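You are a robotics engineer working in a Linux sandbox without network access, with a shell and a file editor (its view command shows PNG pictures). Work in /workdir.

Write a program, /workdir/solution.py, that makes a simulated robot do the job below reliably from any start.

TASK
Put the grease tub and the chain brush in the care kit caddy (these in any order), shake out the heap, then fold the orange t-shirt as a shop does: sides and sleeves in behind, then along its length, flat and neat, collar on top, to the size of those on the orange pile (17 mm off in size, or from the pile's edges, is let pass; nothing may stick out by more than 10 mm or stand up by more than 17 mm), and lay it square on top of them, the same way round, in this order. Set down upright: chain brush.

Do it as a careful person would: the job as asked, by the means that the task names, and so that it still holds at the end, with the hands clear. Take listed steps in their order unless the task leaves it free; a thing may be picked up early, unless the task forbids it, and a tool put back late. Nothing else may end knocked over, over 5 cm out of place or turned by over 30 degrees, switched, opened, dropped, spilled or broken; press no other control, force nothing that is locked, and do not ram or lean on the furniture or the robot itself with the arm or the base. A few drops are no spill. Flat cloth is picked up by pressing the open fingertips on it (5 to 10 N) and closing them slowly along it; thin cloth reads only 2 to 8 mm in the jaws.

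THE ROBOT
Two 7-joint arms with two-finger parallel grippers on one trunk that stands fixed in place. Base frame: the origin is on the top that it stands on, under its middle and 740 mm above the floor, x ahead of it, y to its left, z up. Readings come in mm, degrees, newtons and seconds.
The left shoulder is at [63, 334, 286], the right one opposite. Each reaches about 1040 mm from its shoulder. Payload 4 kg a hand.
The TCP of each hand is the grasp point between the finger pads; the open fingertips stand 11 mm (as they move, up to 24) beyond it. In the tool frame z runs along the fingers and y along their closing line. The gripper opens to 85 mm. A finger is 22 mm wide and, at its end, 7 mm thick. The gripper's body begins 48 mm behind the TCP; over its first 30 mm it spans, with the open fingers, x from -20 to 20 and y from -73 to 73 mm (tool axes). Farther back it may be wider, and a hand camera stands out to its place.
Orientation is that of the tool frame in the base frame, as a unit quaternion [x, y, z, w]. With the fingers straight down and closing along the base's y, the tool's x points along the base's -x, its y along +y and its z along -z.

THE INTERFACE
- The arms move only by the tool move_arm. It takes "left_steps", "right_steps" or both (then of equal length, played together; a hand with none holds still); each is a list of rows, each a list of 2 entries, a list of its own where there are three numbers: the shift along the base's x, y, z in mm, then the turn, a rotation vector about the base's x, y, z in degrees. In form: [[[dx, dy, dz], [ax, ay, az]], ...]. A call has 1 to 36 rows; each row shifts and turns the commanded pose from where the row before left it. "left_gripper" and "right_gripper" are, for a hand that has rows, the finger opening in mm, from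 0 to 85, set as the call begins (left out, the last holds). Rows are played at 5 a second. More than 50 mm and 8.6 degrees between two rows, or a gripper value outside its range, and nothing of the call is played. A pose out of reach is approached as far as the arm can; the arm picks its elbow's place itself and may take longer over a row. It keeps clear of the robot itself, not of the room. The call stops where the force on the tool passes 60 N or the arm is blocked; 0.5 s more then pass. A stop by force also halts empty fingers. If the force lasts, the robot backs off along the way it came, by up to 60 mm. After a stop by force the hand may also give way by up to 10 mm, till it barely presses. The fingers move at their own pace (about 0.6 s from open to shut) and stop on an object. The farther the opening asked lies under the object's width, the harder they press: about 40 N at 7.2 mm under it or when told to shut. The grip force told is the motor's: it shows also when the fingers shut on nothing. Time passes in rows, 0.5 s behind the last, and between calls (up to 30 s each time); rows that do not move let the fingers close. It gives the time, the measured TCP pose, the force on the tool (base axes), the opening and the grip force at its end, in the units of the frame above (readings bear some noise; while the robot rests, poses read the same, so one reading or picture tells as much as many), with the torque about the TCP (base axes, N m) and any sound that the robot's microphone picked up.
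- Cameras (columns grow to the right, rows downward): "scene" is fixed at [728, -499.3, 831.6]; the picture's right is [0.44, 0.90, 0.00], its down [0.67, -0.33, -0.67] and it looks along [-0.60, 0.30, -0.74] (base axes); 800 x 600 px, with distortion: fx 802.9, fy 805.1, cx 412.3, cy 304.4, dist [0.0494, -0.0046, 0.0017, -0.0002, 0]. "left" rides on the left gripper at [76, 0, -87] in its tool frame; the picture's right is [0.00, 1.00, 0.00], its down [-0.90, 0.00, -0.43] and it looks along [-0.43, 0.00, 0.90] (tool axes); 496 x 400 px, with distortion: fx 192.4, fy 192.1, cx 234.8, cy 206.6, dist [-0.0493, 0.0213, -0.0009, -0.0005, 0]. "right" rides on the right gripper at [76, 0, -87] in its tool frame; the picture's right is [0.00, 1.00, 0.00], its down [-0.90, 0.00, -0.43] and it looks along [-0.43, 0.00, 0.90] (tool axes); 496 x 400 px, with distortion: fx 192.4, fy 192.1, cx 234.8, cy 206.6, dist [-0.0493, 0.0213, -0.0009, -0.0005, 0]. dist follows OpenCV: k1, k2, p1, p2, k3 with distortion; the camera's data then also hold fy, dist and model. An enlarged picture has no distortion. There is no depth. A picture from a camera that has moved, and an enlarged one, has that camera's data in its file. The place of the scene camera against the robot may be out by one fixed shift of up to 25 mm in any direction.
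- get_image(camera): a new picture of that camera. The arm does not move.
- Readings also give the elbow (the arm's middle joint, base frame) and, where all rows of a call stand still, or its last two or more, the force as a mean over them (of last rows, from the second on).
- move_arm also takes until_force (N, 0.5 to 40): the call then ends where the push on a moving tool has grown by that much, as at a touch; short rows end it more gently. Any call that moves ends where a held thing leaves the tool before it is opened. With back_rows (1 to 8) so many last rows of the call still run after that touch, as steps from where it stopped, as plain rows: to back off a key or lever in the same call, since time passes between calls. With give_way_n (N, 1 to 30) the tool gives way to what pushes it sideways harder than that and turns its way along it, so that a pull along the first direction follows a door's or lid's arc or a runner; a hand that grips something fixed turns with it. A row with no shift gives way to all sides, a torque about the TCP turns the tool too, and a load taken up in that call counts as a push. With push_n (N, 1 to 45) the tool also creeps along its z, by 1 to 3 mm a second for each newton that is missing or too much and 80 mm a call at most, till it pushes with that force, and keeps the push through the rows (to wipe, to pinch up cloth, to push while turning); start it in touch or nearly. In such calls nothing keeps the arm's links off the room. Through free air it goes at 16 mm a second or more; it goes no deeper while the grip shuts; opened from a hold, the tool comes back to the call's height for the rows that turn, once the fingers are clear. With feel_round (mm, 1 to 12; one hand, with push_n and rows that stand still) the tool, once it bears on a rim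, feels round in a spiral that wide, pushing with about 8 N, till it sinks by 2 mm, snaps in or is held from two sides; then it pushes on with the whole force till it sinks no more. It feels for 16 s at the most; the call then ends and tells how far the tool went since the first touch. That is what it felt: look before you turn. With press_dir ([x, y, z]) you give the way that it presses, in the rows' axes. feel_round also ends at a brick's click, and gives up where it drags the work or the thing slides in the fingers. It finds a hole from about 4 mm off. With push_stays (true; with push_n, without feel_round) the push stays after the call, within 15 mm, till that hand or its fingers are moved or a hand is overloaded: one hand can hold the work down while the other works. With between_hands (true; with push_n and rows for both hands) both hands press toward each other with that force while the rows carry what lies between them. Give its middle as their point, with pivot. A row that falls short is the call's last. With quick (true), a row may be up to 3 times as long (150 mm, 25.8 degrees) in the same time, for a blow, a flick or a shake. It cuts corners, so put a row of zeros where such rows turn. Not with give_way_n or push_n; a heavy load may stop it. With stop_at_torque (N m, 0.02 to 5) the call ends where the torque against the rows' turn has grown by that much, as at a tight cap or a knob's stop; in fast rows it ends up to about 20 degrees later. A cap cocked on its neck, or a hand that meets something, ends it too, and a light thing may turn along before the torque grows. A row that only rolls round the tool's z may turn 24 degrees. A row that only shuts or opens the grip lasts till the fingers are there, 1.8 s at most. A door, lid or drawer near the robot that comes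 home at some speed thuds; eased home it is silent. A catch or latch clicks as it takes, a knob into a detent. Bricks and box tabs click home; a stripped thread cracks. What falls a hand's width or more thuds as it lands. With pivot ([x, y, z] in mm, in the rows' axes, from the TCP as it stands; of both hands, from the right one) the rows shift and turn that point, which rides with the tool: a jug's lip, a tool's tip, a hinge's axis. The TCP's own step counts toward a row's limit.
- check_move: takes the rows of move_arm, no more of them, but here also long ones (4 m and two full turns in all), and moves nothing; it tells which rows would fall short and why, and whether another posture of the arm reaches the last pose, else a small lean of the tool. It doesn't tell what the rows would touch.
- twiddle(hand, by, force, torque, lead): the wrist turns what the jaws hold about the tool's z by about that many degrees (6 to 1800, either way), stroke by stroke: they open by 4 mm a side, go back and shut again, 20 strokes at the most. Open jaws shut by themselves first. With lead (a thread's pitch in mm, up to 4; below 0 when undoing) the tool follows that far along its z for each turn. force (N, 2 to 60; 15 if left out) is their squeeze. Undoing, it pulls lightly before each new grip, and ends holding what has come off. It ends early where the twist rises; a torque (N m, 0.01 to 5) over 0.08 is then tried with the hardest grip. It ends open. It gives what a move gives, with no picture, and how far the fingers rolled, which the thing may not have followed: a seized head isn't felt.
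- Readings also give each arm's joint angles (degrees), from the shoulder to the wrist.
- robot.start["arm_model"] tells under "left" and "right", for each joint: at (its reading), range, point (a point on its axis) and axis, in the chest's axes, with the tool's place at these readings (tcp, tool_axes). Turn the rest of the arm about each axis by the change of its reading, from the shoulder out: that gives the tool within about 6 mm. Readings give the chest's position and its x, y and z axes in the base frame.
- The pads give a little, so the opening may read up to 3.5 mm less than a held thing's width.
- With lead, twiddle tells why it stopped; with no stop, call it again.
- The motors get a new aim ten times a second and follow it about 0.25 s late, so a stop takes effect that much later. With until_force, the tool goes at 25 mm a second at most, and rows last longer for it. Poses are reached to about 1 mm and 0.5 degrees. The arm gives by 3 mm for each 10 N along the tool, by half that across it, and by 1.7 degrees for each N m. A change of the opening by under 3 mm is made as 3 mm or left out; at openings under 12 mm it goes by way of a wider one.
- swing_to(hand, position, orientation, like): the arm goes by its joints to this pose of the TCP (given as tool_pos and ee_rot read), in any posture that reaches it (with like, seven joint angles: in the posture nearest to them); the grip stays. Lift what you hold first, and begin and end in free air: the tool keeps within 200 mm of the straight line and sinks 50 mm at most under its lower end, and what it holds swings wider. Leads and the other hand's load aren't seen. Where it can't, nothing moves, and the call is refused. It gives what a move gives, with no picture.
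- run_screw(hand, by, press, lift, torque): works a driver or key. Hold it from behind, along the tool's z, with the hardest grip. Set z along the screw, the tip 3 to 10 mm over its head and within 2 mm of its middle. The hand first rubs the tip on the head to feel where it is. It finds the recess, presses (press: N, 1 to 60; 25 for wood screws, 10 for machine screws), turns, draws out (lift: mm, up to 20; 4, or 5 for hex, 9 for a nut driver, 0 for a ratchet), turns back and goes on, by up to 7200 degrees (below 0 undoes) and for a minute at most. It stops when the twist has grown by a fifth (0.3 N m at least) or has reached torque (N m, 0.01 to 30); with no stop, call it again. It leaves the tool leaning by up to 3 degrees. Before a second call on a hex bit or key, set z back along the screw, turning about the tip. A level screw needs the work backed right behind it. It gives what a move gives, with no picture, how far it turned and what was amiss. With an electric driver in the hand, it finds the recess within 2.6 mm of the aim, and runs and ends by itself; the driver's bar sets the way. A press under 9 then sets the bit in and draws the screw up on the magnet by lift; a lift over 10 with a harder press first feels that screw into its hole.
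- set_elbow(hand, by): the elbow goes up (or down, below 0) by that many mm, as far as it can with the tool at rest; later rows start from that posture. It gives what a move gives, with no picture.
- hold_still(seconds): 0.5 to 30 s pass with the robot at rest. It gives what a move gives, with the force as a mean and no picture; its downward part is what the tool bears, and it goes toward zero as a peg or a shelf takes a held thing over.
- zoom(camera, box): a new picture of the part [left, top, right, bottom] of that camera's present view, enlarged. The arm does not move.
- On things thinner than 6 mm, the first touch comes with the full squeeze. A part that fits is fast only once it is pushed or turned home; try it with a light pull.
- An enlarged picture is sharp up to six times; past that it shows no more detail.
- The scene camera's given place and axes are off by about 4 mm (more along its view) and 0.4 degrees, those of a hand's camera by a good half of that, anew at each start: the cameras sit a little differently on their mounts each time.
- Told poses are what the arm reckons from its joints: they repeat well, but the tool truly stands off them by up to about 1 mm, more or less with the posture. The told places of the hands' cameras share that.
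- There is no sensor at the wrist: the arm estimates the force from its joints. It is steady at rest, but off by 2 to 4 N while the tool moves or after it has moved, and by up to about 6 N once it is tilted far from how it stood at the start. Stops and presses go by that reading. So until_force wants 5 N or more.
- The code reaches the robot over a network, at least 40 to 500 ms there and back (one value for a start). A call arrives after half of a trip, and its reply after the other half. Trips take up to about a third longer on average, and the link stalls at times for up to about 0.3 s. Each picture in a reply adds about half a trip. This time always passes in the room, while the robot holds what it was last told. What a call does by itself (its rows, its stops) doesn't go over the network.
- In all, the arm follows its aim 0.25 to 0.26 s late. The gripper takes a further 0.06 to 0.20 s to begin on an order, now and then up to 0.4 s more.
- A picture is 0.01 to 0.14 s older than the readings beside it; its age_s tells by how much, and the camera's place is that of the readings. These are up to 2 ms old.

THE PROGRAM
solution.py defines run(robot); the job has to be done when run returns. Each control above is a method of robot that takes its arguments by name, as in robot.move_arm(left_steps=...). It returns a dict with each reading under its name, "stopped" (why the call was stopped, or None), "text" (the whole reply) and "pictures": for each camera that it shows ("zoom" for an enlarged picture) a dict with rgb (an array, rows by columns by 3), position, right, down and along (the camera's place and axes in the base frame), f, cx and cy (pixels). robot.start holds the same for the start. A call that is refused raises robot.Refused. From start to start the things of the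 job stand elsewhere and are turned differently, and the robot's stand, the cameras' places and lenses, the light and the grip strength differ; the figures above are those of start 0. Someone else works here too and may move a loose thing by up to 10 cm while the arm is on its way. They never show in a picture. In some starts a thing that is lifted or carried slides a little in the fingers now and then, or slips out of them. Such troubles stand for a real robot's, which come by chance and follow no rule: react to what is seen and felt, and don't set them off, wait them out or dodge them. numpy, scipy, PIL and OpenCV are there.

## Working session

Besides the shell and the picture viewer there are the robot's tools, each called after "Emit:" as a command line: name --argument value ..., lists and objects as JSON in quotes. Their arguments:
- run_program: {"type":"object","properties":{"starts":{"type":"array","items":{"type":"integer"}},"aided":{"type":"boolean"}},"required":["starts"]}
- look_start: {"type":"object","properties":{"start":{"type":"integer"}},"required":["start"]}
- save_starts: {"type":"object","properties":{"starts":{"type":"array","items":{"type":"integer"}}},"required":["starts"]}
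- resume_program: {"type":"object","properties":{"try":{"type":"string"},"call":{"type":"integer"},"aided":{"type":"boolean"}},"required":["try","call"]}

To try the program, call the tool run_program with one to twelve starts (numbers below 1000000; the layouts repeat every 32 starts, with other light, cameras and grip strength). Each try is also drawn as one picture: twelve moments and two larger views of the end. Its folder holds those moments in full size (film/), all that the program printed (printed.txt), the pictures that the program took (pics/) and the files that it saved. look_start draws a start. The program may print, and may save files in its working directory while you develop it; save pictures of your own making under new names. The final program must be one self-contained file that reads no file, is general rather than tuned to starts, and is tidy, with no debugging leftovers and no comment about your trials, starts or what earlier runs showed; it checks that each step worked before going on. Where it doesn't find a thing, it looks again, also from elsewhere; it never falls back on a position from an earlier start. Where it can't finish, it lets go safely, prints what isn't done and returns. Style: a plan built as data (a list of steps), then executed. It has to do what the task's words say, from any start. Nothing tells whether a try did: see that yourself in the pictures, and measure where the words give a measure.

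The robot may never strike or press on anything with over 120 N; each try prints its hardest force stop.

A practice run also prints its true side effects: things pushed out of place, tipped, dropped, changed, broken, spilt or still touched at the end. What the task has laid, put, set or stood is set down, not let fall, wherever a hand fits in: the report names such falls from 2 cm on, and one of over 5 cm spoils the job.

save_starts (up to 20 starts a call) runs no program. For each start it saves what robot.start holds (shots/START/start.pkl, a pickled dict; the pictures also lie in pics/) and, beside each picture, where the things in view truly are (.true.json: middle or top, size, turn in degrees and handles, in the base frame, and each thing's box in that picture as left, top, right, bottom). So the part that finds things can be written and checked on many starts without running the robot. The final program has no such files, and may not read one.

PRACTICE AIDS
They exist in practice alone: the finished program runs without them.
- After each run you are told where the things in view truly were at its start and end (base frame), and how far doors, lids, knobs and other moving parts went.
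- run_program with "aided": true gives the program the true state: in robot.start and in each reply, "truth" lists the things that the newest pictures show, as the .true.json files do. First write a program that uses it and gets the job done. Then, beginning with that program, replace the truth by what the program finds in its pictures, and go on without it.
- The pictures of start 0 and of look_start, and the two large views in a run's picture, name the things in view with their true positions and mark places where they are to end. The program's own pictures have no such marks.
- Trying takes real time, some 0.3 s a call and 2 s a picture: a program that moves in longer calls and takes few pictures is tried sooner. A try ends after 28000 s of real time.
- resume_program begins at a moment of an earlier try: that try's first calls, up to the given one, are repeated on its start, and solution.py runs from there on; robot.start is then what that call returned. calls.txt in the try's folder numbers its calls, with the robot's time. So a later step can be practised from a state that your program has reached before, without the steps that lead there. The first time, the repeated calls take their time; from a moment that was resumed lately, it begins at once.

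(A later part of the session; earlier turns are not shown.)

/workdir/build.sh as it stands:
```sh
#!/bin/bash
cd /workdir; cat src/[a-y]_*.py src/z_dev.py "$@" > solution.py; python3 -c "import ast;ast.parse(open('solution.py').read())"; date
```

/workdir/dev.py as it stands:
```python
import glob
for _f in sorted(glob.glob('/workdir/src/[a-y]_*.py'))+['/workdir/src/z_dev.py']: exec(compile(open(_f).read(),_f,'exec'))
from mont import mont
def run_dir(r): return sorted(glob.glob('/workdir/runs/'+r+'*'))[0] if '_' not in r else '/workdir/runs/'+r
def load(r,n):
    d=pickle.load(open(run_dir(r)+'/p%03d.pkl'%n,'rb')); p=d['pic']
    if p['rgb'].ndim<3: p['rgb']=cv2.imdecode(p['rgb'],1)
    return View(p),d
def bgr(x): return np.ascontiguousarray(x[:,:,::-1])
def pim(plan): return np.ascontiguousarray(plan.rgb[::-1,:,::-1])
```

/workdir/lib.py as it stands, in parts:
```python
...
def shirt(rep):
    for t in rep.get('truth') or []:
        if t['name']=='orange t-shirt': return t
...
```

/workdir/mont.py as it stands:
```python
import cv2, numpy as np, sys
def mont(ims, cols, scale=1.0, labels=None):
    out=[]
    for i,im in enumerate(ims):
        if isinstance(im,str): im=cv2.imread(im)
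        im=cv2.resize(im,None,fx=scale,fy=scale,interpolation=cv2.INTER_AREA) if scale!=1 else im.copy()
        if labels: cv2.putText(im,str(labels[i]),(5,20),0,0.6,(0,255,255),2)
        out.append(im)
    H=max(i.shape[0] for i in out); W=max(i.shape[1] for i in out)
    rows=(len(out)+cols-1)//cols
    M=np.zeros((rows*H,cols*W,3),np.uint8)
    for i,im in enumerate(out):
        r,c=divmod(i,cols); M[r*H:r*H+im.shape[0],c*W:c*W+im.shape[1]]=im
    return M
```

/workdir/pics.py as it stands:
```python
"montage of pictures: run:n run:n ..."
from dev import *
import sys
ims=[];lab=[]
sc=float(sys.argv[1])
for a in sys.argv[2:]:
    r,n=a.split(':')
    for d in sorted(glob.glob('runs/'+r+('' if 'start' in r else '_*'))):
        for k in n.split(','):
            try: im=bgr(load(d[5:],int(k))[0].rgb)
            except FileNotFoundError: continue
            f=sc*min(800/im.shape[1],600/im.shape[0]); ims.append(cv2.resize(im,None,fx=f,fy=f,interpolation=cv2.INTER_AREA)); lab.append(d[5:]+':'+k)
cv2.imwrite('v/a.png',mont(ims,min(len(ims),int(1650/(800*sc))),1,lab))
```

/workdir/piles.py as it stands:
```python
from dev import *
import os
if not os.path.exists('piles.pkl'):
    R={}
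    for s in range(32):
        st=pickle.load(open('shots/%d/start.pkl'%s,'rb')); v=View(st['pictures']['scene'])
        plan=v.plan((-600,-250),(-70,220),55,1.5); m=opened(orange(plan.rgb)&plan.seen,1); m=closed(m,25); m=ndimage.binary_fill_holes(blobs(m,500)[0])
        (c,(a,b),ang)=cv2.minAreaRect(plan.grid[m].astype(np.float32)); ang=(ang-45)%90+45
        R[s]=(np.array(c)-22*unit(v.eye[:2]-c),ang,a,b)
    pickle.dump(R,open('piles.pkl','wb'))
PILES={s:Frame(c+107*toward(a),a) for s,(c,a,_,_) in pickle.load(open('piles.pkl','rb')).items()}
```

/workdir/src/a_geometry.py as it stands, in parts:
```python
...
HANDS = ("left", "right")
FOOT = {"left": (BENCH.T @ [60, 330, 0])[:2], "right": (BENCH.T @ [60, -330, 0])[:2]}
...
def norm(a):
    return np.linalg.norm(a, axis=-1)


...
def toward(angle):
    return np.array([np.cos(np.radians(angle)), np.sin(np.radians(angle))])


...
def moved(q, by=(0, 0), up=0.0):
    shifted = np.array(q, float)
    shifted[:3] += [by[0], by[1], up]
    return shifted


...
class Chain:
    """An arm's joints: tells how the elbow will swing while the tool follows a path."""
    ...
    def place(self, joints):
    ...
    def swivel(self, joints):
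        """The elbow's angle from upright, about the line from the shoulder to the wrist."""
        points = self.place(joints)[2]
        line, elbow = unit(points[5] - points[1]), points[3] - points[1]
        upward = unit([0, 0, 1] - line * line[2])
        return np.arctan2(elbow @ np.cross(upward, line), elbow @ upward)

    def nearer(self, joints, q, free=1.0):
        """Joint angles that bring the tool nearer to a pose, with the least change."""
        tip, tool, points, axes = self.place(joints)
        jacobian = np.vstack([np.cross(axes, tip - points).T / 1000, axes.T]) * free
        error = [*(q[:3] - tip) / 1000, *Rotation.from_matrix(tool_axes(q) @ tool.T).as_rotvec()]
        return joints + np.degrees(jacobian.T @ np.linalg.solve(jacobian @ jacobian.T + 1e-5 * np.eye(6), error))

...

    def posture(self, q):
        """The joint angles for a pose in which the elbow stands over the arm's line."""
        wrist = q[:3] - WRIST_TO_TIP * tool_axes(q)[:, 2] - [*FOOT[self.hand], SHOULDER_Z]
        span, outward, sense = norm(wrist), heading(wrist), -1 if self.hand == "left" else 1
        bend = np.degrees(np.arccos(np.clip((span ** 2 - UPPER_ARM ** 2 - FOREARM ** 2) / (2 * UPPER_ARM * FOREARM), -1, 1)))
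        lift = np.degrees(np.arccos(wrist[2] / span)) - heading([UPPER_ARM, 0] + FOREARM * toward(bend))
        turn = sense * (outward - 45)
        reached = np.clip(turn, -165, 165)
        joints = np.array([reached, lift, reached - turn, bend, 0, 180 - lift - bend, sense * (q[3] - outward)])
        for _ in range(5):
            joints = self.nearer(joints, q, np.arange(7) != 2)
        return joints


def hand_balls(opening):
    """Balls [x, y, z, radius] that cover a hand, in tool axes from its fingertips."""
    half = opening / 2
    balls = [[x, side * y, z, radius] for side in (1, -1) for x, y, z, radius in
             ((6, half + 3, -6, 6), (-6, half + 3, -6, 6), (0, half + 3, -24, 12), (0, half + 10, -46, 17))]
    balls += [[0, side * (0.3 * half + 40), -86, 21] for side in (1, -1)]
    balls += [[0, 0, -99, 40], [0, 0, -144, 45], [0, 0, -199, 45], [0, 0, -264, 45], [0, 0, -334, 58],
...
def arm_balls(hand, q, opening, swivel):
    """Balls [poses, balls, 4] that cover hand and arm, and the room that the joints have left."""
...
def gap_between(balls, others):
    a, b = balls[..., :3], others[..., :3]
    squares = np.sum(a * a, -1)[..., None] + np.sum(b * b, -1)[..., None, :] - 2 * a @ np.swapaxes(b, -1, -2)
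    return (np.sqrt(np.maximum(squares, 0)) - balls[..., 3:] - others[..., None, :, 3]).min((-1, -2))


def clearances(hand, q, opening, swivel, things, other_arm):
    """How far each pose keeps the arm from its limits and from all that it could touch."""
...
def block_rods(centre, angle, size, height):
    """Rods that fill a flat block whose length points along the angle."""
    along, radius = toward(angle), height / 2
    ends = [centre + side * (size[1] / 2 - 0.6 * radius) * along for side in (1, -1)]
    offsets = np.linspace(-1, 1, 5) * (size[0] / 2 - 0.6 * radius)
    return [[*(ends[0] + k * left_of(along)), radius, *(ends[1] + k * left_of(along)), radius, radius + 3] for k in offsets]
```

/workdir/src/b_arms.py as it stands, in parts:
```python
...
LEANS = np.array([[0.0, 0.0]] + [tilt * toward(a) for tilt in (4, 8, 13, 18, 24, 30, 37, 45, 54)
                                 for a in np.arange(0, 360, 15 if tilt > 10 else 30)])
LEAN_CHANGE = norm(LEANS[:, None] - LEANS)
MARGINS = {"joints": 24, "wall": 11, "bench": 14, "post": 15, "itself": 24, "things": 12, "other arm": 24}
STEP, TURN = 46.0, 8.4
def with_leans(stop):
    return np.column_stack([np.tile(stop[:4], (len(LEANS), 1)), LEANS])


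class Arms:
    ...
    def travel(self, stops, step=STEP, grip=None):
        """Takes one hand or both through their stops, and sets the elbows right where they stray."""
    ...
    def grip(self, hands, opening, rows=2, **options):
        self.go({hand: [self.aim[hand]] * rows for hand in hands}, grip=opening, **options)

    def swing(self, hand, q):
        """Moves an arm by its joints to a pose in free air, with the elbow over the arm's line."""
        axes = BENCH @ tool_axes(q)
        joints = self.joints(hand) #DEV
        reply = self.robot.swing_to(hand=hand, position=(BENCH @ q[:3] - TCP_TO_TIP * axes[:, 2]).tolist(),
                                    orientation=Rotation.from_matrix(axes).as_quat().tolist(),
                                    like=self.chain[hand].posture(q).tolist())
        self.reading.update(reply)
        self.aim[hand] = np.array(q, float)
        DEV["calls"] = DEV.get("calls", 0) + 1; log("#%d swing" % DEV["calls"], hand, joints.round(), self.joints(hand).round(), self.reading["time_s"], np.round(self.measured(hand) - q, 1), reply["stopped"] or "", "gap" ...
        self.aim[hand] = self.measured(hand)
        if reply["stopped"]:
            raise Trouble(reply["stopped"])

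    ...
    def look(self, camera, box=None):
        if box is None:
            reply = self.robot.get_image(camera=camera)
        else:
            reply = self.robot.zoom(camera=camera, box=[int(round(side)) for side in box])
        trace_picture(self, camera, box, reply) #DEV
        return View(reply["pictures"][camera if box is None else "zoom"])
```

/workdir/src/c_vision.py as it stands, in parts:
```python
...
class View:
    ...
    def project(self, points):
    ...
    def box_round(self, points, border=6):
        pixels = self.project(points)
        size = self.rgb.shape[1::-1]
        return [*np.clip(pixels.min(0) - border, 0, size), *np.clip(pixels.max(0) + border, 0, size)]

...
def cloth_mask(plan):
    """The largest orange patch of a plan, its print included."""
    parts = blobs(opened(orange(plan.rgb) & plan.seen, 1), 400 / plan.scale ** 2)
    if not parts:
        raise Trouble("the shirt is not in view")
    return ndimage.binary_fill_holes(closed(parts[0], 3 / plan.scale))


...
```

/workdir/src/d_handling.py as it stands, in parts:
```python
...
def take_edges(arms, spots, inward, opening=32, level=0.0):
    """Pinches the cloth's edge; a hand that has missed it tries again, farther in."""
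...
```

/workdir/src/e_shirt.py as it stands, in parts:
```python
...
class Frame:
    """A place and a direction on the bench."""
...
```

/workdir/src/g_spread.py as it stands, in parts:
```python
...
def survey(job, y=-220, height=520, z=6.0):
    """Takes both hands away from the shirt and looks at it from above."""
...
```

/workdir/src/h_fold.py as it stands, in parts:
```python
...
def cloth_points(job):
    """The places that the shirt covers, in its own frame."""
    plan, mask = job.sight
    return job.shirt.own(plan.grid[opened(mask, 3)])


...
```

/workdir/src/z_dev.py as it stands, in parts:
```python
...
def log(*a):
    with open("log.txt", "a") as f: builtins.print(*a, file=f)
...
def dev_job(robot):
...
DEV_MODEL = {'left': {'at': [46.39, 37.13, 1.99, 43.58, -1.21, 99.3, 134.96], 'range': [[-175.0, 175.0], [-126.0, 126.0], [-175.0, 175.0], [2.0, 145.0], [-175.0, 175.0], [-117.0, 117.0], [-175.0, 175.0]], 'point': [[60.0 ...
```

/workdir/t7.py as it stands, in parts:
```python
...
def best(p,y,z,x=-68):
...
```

View /workdir/v/a.png

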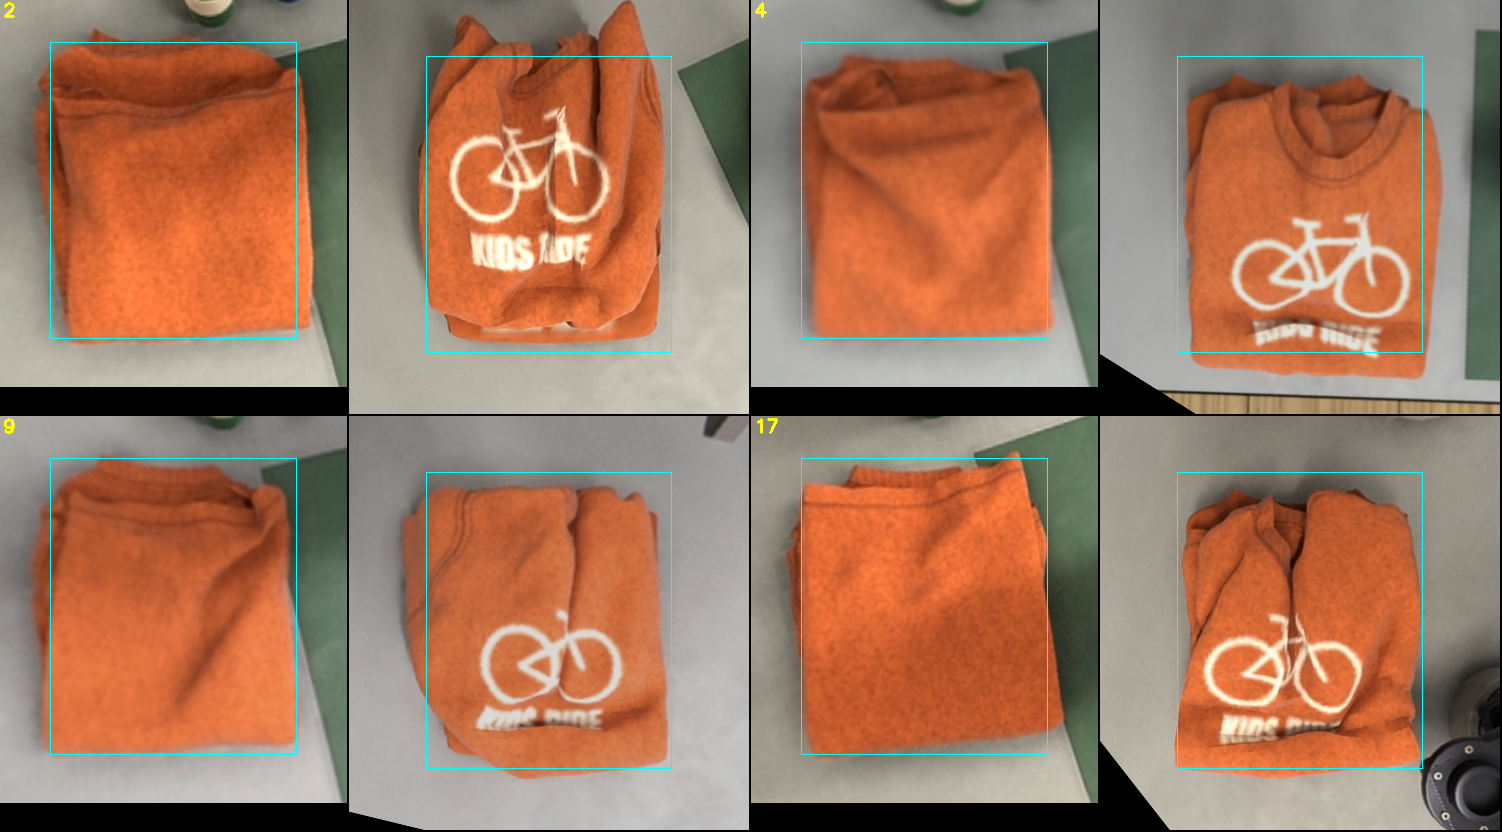

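```bash
cd /workdir && python3 - <<'EOF'
import re
s=open('src/a_geometry.py').read()
s=s.replace('''    def posture(self, q):
        """The joint angles for a pose in which the elbow stands over the arm's line."""''','''    def posture(self, q, swivel=0.0):
        """The joint angles for a pose, with the elbow so many degrees to the side of the arm's line."""''')
s=s.replace('''            joints = self.nearer(joints, q, np.arange(7) != 2)
        return joints
''','''            joints = self.nearer(joints, q, np.arange(7) != 2)
        for _ in range(40):
            lack = np.radians(swivel) - self.swivel(joints)
            if abs(lack) < 0.01:
                break
            idle = np.linalg.svd(self.jacobian(joints))[2][-1]
            rate = self.swivel(joints + idle) - self.swivel(joints)
            joints = self.nearer(joints + np.clip(lack / rate, -8, 8) * idle, q)
        return self.nearer(joints, q)
''')
s=s.replace('''    def nearer(self, joints, q, free=1.0):
        """Joint angles that bring the tool nearer to a pose, with the least change."""
        tip, tool, points, axes = self.place(joints)
        jacobian = np.vstack([np.cross(axes, tip - points).T / 1000, axes.T]) * free
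''','''    def jacobian(self, joints):
        tip, _, points, axes = self.place(joints)
        return np.vstack([np.cross(axes, tip - points).T / 1000, axes.T])

    def nearer(self, joints, q, free=1.0):
        """Joint angles that bring the tool nearer to a pose, with the least change."""
        tip, tool = self.place(joints)[:2]
        jacobian = self.jacobian(joints) * free
''')
open('src/a_geometry.py','w').write(s)
s=open('src/b_arms.py').read()
s=s.replace('''    def swing(self, hand, q):
        """Moves an arm by its joints to a pose in free air, with the elbow over the arm's line."""''','''    def swing(self, hand, q, swivel=0.0):
        """Moves an arm by its joints to a pose in free air, and sets its elbow."""''')
s=s.replace("like=self.chain[hand].posture(q).tolist())","like=self.chain[hand].posture(q, swivel).tolist())")
open('src/b_arms.py','w').write(s)
EOF
cat > t9.py <<'EOF'
from dev import *
ch={h:Chain(h,DEV_MODEL[h]) for h in HANDS}
for sw in (0,-20,-40,30):
    q=np.array([172,270,100,256,0,0.]); j=ch['right'].posture(q,sw); print(sw,j.round(),np.degrees(ch['right'].swivel(j)).round(),ch['right'].place(j)[0].round(1),ch['right'].place(j)[2][3].round())
# crossed pick
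S=Frame((372,150),-13.6)
for X in (60,70):
  for ry in (256,76):
    L=with_leans([*S.place(-X,-212),4,-104]); R=with_leans([*S.place(X,-212),4,ry])
    for swl,swr in ((0,0),(0,-20),(0,-40),(20,-20),(-20,-20)):
        BL=arm_balls('left',L,36,np.radians(swl))[0]; BR=arm_balls('right',R,36,np.radians(swr))[0]
        far=np.array([[0,0,-999,1.]])
        cl=np.min(list(clearances('left',L,36,np.radians(swl),np.zeros((0,7)),far).values()),0); cr=np.min(list(clearances('right',R,36,np.radians(swr),np.zeros((0,7)),far).values()),0)
        ok=norm(LEANS)<31; idx=np.nonzero(ok)[0]; best=(1e9,)
        for i in idx:
            if cl[i]<12: continue
            g=gap_between(BR[idx],BL[i]); m=np.minimum(g,cr[idx])
            cost=norm(LEANS[i])+norm(LEANS[idx])+2*abs(LEANS[i]@S.along)+2*abs(LEANS[idx]@S.along)+30*np.maximum(14-m,0); k=np.argmin(cost)
            if cost[k]<best[0]: best=(cost[k].round(),int(m[k]),int(cl[i]),(LEANS[i]@np.c_[S.across,S.along]).round(),(LEANS[idx[k]]@np.c_[S.across,S.along]).round())
        print(X,ry,swl,swr,best)
EOF
python3 t9.py
```

```text
0 [ 58.  34.   1.  97.  -1.  50. 154.] -0.0 [172. 270. 100.] [227.  37. 637.]
-20 [ 38.  38. -31.  96.  23.  53. 133.] -20.0 [172. 270. 100.] [313.  61. 621.]
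-40 [ 25.  47. -56.  95.  44.  62. 116.] -40.0 [172. 270. 100.] [388.  92. 576.]
30 [ 88.  40.  48.  98. -35.  58. 184.] 30.0 [172. 270. 100.] [ 95.  17. 604.]
60 256 0 0 (np.float64(31.0), 17, 21, array([24.,  1.]), array([-4.,  1.]))
60 256 0 -20 (np.float64(31.0), 17, 21, array([24.,  1.]), array([-4.,  1.]))
60 256 0 -40 (np.float64(31.0), 17, 21, array([24.,  1.]), array([-4.,  1.]))
60 256 20 -20 (np.float64(31.0), 17, 21, array([24.,  1.]), array([-4.,  1.]))
60 256 -20 -20 (np.float64(31.0), 17, 21, array([24.,  1.]), array([-4.,  1.]))
60 76 0 0 (np.float64(25.0), 21, 30, array([18.,  0.]), array([-4.,  1.]))
60 76 0 -20 (np.float64(25.0), 21, 30, array([18.,  0.]), array([-4.,  1.]))
60 76 0 -40 (np.float64(25.0), 21, 30, array([18.,  0.]), array([-4.,  1.]))
60 76 20 -20 (np.float64(25.0), 21, 30, array([18.,  0.]), array([-4.,  1.]))
60 76 -20 -20 (np.float64(25.0), 21, 30, array([18.,  0.]), array([-4.,  1.]))
70 256 0 0 (np.float64(19.0), 16, 30, array([18.,  0.]), array([0., 0.]))
70 256 0 -20 (np.float64(19.0), 16, 30, array([18.,  0.]), array([0., 0.]))
70 256 0 -40 (np.float64(19.0), 16, 30, array([18.,  0.]), array([0., 0.]))
70 256 20 -20 (np.float64(19.0), 16, 30, array([18.,  0.]), array([0., 0.]))
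70 256 -20 -20 (np.float64(19.0), 16, 30, array([18.,  0.]), array([0., 0.]))
70 76 0 0 (np.float64(14.0), 19, 31, array([13.,  0.]), array([0., 0.]))
70 76 0 -20 (np.float64(14.0), 19, 31, array([13.,  0.]), array([0., 0.]))
70 76 0 -40 (np.float64(14.0), 19, 31, array([13.,  0.]), array([0., 0.]))
70 76 20 -20 (np.float64(14.0), 19, 31, array([13.,  0.]), array([0., 0.]))
70 76 -20 -20 (np.float64(14.0), 19, 31, array([13.,  0.]), array([0., 0.]))
```

```bash
cd /workdir && cat > t7.py <<'EOF'
exec(open('/workdir/piles.py').read())
sw=np.radians(np.arange(-100,41,10))
LE=np.array([[0.0, 0.0]] + [tilt * toward(a) for tilt in (8,15,22,30,37,45,52,60,68) for a in np.arange(0, 360, 15)])
def best(p,y,z,x=-68):
    stop=[*p.place(x,y),z,p.angle+90]
    out=[]
    P=np.column_stack([np.tile(stop,(len(LE),1)),LE])
    for s in sw:
        c=clearances('right',P,8,s,np.array(block_rods(p.place(0,-110),p.angle,(185,225),62)),np.array([[*FOOT['left'],h,50] for h in (50,120,200,290)]))
        balls=arm_balls('right',P,8,s)[0]
        m=np.min([c['joints'],c['post'],c['wall'],c['itself'],c['other arm'],(balls[:,8:,2]-balls[:,8:,3]).min(1)],0)
        n=len(hand_balls(8)); el=balls[:,n+3,:3]; wr=balls[:,n-5,:3]
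        pts=np.stack([np.tile([*FOOT['right'],286],(len(el),1)),el,wr,P[:,:3]],1); pole=-(6+(np.maximum(pts[...,2],120)-120)*144/820)
        ang=np.arctan2(pts[...,1]-pole,pts[...,0]-pole); side=(np.diff(np.unwrap(ang,axis=1),axis=1).sum(1))>0
        sc=3*np.minimum(m,14)-norm(P[:,4:])-0.1*abs(np.degrees(s))-1000*~side; k=np.argmax(sc); out.append((sc[k],int(m[k])-1000*int(not side[k]),int(round(np.degrees(s))),(P[k,4:]@np.c_[p.across,p.along]).round().astype(int).tolist()))
    return max(out)[1:]
for s,p in sorted(PILES.items(),key=lambda i:i[1].origin[1]):
    print(s,p.place(0,-107).round(),round(p.angle),*[str(best(p,y,z)).replace(' ','') for y,z in ((0,270),(-100,190),(-160,125),(-205,78))])
EOF
python3 t7.py
```

```text
13 [-285. -146.] 63 (16,-60,[-4,-7]) (16,-100,[-7,-4]) (18,-90,[-7,-13]) (15,-80,[-10,-20])
18 [-204. -132.] 76 (13,-20,[-21,-6]) (15,-90,[-13,-8]) (15,-80,[-15,-16]) (14,-90,[-15,-16])
12 [-282. -128.] 79 (18,-60,[0,0]) (13,-80,[-2,-8]) (13,-100,[-2,-8]) (15,-90,[-3,-15])
26 [-295. -112.] 69 (18,-60,[0,0]) (15,-80,[-1,-8]) (15,-90,[-3,-7]) (14,-80,[-2,-15])
1 [-208.  -85.] 87 (15,0,[0,0]) (15,-80,[-4,-7]) (14,-70,[-11,-10]) (16,-100,[-13,-7])
4 [-269.  -83.] 96 (14,-10,[0,0]) (16,-80,[0,0]) (14,-80,[1,-8]) (15,-90,[-7,-5])
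23 [-226.  -75.] 92 (25,0,[0,0]) (16,-50,[0,-8]) (15,-100,[-5,-6]) (14,-90,[-7,-13])
19 [-307.  -41.] 49 (21,-30,[0,0]) (14,-70,[0,0]) (17,-90,[0,0]) (14,-70,[-5,-6])
14 [-198.  -37.] 47 (14,0,[-5,-21]) (14,-70,[-8,-2]) (16,-80,[-7,-4]) (12,-100,[0,0])
5 [-258.  -63.] 96 (14,0,[0,0]) (15,-70,[0,0]) (13,-60,[-3,-7]) (16,-100,[-6,-5])
7 [-268.  -48.] 79 (19,0,[0,0]) (17,-70,[0,0]) (14,-60,[-2,-8]) (15,-70,[-7,-4])
27 [-203.  -46.] 90 (50,0,[0,0]) (14,-50,[-8,-2]) (16,-50,[-4,-14]) (18,-80,[-11,-11])
25 [-260.  -23.] 123 (15,0,[0,0]) (19,-20,[0,0]) (16,-60,[0,0]) (14,-50,[-2,-8])
15 [-317.  -40.] 91 (23,-10,[0,0]) (22,-50,[0,0]) (14,-70,[0,0]) (17,-80,[0,0])
21 [-302.  -33.] 109 (19,-10,[0,0]) (13,-30,[0,0]) (17,-60,[0,0]) (15,-100,[0,0])
28 [-270.  -34.] 80 (25,0,[0,0]) (15,-50,[0,0]) (15,-90,[0,0]) (15,-100,[0,0])
30 [-286.  -24.] 108 (15,0,[0,0]) (21,-30,[0,0]) (14,-50,[0,0]) (14,-100,[0,0])
29 [-228.    1.] 127 (35,0,[0,0]) (29,-10,[0,0]) (20,-40,[0,0]) (13,-10,[-3,-22])
24 [-262.   -7.] 70 (41,0,[0,0]) (15,-40,[0,0]) (14,-70,[0,0]) (17,-90,[0,0])
8 [-198.   11.] 127 (53,0,[0,0]) (29,0,[0,0]) (15,0,[8,-1]) (9,-10,[-5,-37])
20 [-317.   -7.] 101 (25,-10,[0,0]) (25,-30,[0,0]) (17,-50,[0,0]) (14,-70,[0,0])
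9 [-319.    6.] 71 (30,0,[0,0]) (24,-40,[0,0]) (15,-50,[0,0]) (17,-70,[0,0])
31 [-303.    4.] 79 (35,0,[0,0]) (16,-30,[0,0]) (20,-60,[0,0]) (18,-70,[0,0])
10 [-214.    5.] 85 (70,0,[0,0]) (22,-30,[0,0]) (14,-40,[-1,-8]) (14,-70,[-6,-5])
16 [-257.    8.] 79 (54,0,[0,0]) (16,-20,[0,0]) (16,-60,[0,0]) (14,-90,[0,0])
3 [-342.   11.] 89 (23,-10,[0,0]) (25,-30,[0,0]) (13,-40,[0,0]) (19,-60,[0,0])
22 [-320.   19.] 69 (34,0,[0,0]) (18,-30,[0,0]) (21,-50,[0,0]) (21,-70,[0,0])
17 [-245.   25.] 111 (47,0,[0,0]) (31,-10,[0,0]) (14,-30,[0,0]) (16,-30,[1,-8])
11 [-245.   23.] 78 (66,0,[0,0]) (23,-20,[0,0]) (16,-60,[0,0]) (16,-80,[0,0])
2 [-257.   37.] 61 (62,0,[0,0]) (19,-20,[0,0]) (18,-50,[0,0]) (13,-60,[0,0])
0 [-374.   32.] 75 (19,-20,[0,0]) (25,-40,[0,0]) (14,-50,[0,0]) (19,-70,[0,0])
6 [-265.   53.] 91 (27,0,[0,0]) (14,0,[0,0]) (24,-30,[0,0]) (19,-50,[0,0])
```

```bash
cd /workdir && cat > ex13.py <<'EOF'


def shots(arms):
    q = (arms.aim["left"] + arms.aim["right"]) / 2
    arms.look("scene", arms.look("scene").box_round([[q[0] + a, q[1] + b, z] for a in (-130, 130) for b in (-130, 130) for z in (max(q[2] - 260, 0), q[2])]))


def run(robot):
    job = dev_job(robot); arms, shirt = job.arms, job.shirt
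    plan, mask = survey(job, -120, 400, 12)
    own = cloth_points(job)
    near = own[own[:, 1] < np.percentile(own[:, 1], 15)]
    sides = np.percentile(near[:, 0], [0.5, 99.5])
    grips = {hand: (x, own[abs(own[:, 0] - x) < 10, 1].min() + 9) for hand, x in zip(HANDS, sides + [22, -22])}
    log(grips, sides)
    yaws = {"left": shirt.angle - 90, "right": shirt.angle + 270}
    spots = {hand: (*shirt.place(x, y), yaws[hand]) for hand, (x, y) in grips.items()}
    arms.travel({"left": [[60, 150, 290, -90], [*spots["left"][:2], 100, yaws["left"]]], "right": [[420, 200, 260, 150], [380, 260, 200, yaws["right"]]]}, grip=38)
    arms.swing("right", arms.aim["right"], -25)
    arms.travel({hand: [u, v, 100, yaw] for hand, (u, v, yaw) in spots.items()})
    take_edges(arms, spots, {hand: shirt.along for hand in HANDS}, 38, 3)
    shots(arms)
    start = {hand: arms.aim[hand][:4].copy() for hand in HANDS}
    way = lambda *yz: {hand: [moved(start[hand], y * shirt.along, z) for y, z in yz] for hand in HANDS}
    arms.travel(way((20, 65), (80, 165)), step=30)
    shots(arms)
    arms.travel(way((110, 245), (60, 290), (-20, 280)), step=30)
    arms.grip(HANDS, 0, rows=4)
    shots(arms)
    arms.travel(way((-50, 235), (-50, 205), (-35, 185), (5, 155)), step=20)
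    shots(arms)
    arms.travel(way((60, 110), (105, 62), (135, 28), (148, 10)), step=20)
    shots(arms)
    arms.grip(HANDS, 38)
    survey(job, -170, 400, 12)
    arms.look("scene", arms.look("scene").box_round([[*shirt.place(a, b), z] for a in (-130, 130) for b in (-300, -40) for z in (0, 50)]))
EOF
./build.sh states_.py ex13.py
```

```text
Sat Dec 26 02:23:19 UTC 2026
```

Emit:
resume_program --try "030_start9" --call 104 --aided true

```text
start 9: the program ran to its end; ended at 273 s after 29 calls; force stops 0; side effects: none; picture: runs/035_start9/film.png
truly, at the start (base frame, mm): grease tub middle [285.0, -294.0, 19.0], turned -27.0 degrees; care kit caddy top [304.0, -471.0, 4.0], turned -45.0 degrees; chain brush middle [216.0, -347.0, 18.0], turned -57.0 degrees; orange t-shirt middle [384.0, -10.0, 22.0], its own corners (two of the hem, then the upper outer ends) [[329.0, -1.0, 3.0], [391.0, -8.0, 2.0], [376.0, -80.0, 1.0], [412.0, 110.0, 2.0]], the middle of its top edge [442.0, -7.0, 2.0], 22% lying open; care kit caddy middle [334.0, -441.0, 11.0], turned -45.0 degrees; wash bottle middle [364.0, -206.0, 49.0], turned -45.0 degrees; yellow polishing cloth middle [517.0, -226.0, 16.0], its own corners [[541.0, -240.0, 1.0], [475.0, -301.0, 1.0], [583.0, -285.0, 48.0], [618.0, -148.0, 1.0]], 27% lying open; oil bottle middle [320.0, -250.0, 44.0], turned -45.0 degrees
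truly, at the end (base frame, mm): grease tub middle [354.0, -462.0, 23.0], turned -27.0 degrees; care kit caddy top [304.0, -471.0, 4.0], turned -45.0 degrees; chain brush middle [270.0, -468.0, 22.0], turned -56.0 degrees; orange t-shirt middle [298.0, -31.0, 15.0], its own corners (two of the hem, then the upper outer ends) [[220.0, -26.0, 2.0], [296.0, 49.0, 6.0], [265.0, 8.0, 6.0], [245.0, 24.0, 18.0]], the middle of its top edge [252.0, 54.0, 3.0], 29% lying open; oil bottle middle [320.0, -250.0, 44.0], turned -45.0 degrees; wash bottle middle [364.0, -206.0, 49.0], turned -45.0 degrees; care kit caddy middle [334.0, -441.0, 11.0], turned -45.0 degrees; bottle cap middle [177.0, -392.0, 10.0], turned -45.0 degrees; bottle cap middle [144.0, -426.0, 10.0], turned -45.0 degrees; yellow polishing cloth middle [517.0, -226.0, 16.0], its own corners [[541.0, -240.0, 1.0], [475.0, -301.0, 1.0], [583.0, -285.0, 48.0], [618.0, -148.0, 1.0]], 27% lying open
```

```bash
cd /workdir && cut -c1-200 runs/035*/log.txt | grep -v pic; python3 pics.py 0.5 035:4,6,8,10,12,14,16
```

```text
resumed 030_start9 lay the shirt on the pile 104 229.3
#105 l 12 r  5 t232.5 [252, 204, 289, -90, 0, 0] e1.1 F [-2, -2, 0] gap 29.7  sw-1 q 57 19 5 81 -1 79 82 
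#105 r 12 r  5 t232.5 [449, -41, 259, 20, 0, 0] e1.2 F [-1, -1, 2] gap 30.4  sw4 q -23 -9 -16 118 -2 69 -16 
{'left': (np.float64(-69.03165606686774), np.float64(-207.31250648545088)), 'right': (np.float64(74.6608944940089), np.float64(-215.04312355208117))} [-91.03165607  96.66089449]
#108 l 36 r  6 t241.1 [149, 138, 101, -104, 0, 0] e1.6 F [2, -2, 0] gap 37.6  sw1 q 65 23 -1 116 0 40 81 
#108 r 36 r  6 t241.1 [381, 259, 200, 256, 18, 0] e1.1 F [0, 0, 0] gap 38.3  sw-32 q 10 35 -54 92 46 77 134 
#109 swing right [ 11.  35. -55.  93.  47.  77. 134.] [ 16.  32. -45.  93.  41.  73. 139.] 242.3 [-0.2  0.1  0.6 -0.  -0.1 -0.1]  gap 38.3
#110 l  6 r  3 t244.2 [151, 137, 100, -103, 0, 18] e0.8 F [1, 0, -1] gap 37.6  sw-2 q 83 29 5 108 14 53 60 TIGHT {'other arm': (6, 5)}
#110 r  6 r  3 t244.2 [177, 279, 99, 256, 0, 0] e0.7 F [0, -1, 2] gap 38.3  sw-31 q 29 43 -46 93 36 58 123 TIGHT {'other arm': (6, 5)}
#111 l  5 r  8 t245.8 [151, 138, 8, -103, 5, 18] e1.9 F [-1, 2, 5] gap 38.0  sw-5 q 88 39 10 116 19 32 50 
#111 r  5 r  8 t245.8 [177, 280, 7, 256, 0, 0] e4.1 F [0, -2, 9] gap 38.9  sw-30 q 32 51 -39 98 43 47 118 
#112 l  2 r 16 t247.2 [150, 138, 9, -103, 5, 17] e3.0 F [-2, 0, 8] gap 5.3  sw-5 q 89 39 10 117 19 32 49 
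#112 r  2 r 16 t247.2 [178, 281, 8, 256, 0, 0] e5.5 F [2, -3, 13] gap 7.9  sw-31 q 32 51 -40 97 43 47 118 
#115 l  8 r 19 t250.0 [228, 119, 170, -104, 0, 18] e0.6 F [-1, -1, -2] gap 5.0  sw-1 q 79 31 4 88 13 70 67 
#115 r  8 r 19 t250.0 [255, 261, 168, 256, 0, 0] e0.7 F [-1, -1, 1] gap 6.9  sw-31 q 14 36 -52 94 31 65 135 
#118 l 12 r 24 t253.4 [130, 144, 285, -104, 0, 18] e1.9 F [0, 1, -1] gap 5.0  sw0 q 82 13 2 93 14 83 65 
#118 r 12 r 24 t253.4 [158, 285, 282, 256, 0, 0] e1.0 F [0, -2, 1] gap 6.9  sw-33 q 29 34 -54 72 27 85 130 
#119 l  4 r  8 t254.8 [131, 144, 285, -103, 0, 18] e1.8 F [0, 1, -1] gap 5.0  sw0 q 82 13 2 93 13 83 65 
#119 r  4 r  8 t254.8 [158, 284, 283, 257, 0, 0] e0.6 F [0, -1, 2] gap 6.9  sw-33 q 29 34 -54 72 27 85 130 
#122 l 12 r 20 t258.4 [155, 138, 160, -103, 0, 18] e1.3 F [-1, 0, 0] gap 5.0  sw-1 q 82 24 3 103 14 63 61 
#122 r 12 r 20 t258.4 [182, 279, 158, 257, 0, 0] e0.8 F [-1, -1, 2] gap 6.9  sw-32 q 26 39 -51 89 33 66 127 
#125 l 14 r 43 t262.3 [294, 105, 17, -103, 0, 18] e1.5 F [-1, 2, 2] gap 5.0  sw-2 q 76 51 4 81 14 56 65 
#125 r 14 r 43 t262.3 [321, 246, 14, 257, 7, 4] e2.4 F [-3, -1, 5] gap 6.9  sw-25 q 19 44 -36 111 54 39 118 
#128 l  2 r 17 t264.8 [294, 104, 16, -103, 0, 18] e0.9 F [0, -2, -1] gap 37.6  sw-2 q 76 51 4 81 14 56 65 
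#128 r  2 r 17 t264.8 [321, 245, 13, 257, 7, 4] e1.0 F [0, 0, 3] gap 37.6  sw-25 q 20 44 -35 112 55 39 118 
#129 l 36 r 11 t272.8 [203, 217, 288, -90, 0, 0] e1.7 F [-1, -1, -3] gap 37.6  sw-3 q 62 12 12 91 -2 76 84 
#129 r 36 r 11 t272.8 [451, -40, 261, 20, 0, 0] e1.3 F [0, 0, 1] gap 37.6  sw3 q -19 -8 -12 118 -2 70 -17 
```

View /workdir/v/a.png

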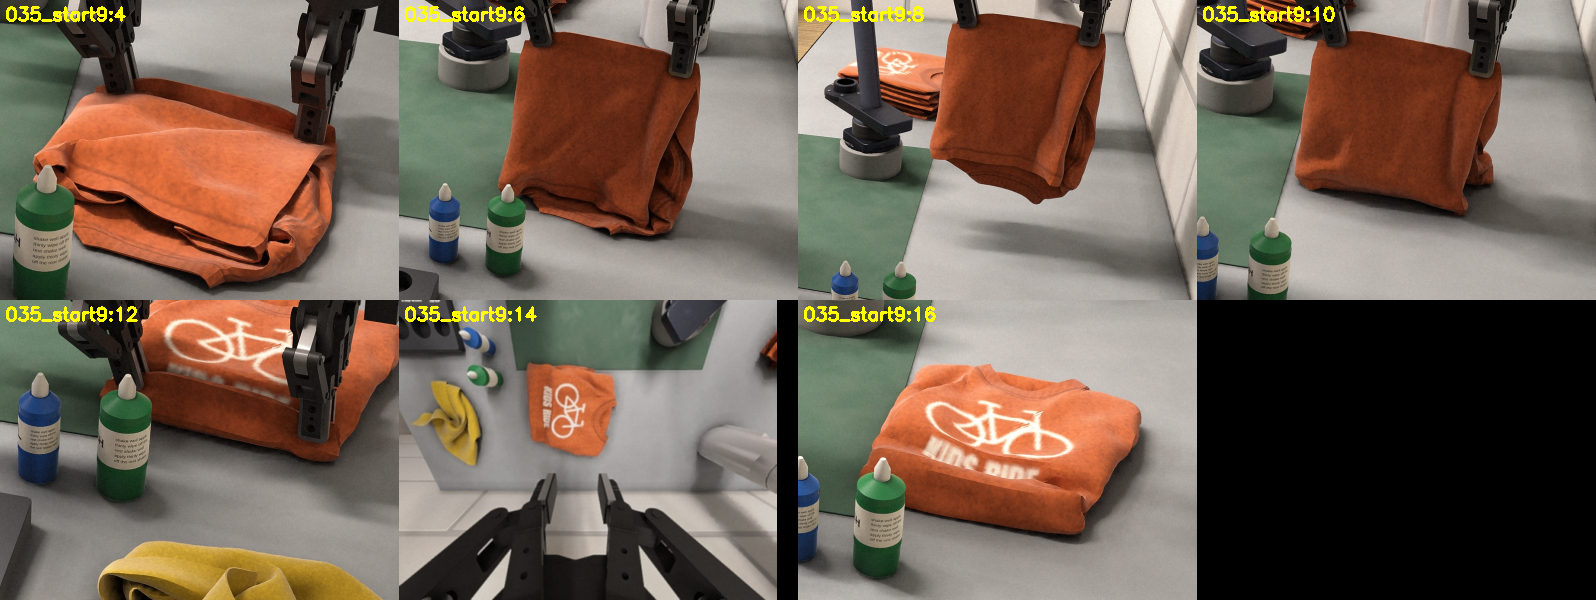

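```bash
cd /workdir && cat > t8.py <<'EOF'
"t8.py angle run:n[:z] ... plan views with size; raw with :raw"
from dev import *
import sys
ims=[];ang=float(sys.argv[1])
for a in sys.argv[2:]:
    r,n,*k=a.split(':'); v,d=load(run_dir(r).split('/')[-1],int(n))
    if k and k[0]=='raw':
        im=bgr(v.rgb); s=520/im.shape[0]; im=cv2.resize(im,None,fx=s,fy=s,interpolation=cv2.INTER_AREA)
    else:
        z=float(k[0]) if k else 14
        plan=v.plan((-50,30),(450,400),z); m=cloth_mask(plan); c=plan.grid[m].mean(0); F=Frame(c,ang); own=F.own(plan.grid[m]); print(a,np.ptp(own,axis=0).round(),c.round(), 'top',[t['top_z'] for t in d['truth'] if t['name']=='orange t-shirt'])
        F=Frame(F.place(*(own.min(0)+own.max(0))/2),ang)
        X,Y=np.meshgrid(130-np.arange(520)*.5,130-np.arange(520)*.5); px=v.project(np.dstack([F.place(X,Y),np.full_like(X,z)])).astype(np.float32); im=bgr(cv2.remap(v.rgb,px[...,0],px[...,1],cv2.INTER_CUBIC))
        cv2.rectangle(im,(2*(130-92),2*(130-111)),(2*(130+92),2*(130+111)),(255,255,0),1)
    ims.append(im)
cv2.imwrite('v/a.png',np.hstack(ims))
EOF
python3 t8.py 166.4 035:2 035:14 035:16:raw
```

```text
035:2 [198. 223.] [257. 191.] top [45.0]
035:14 [214. 228.] [222. 191.] top [42.0]
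```

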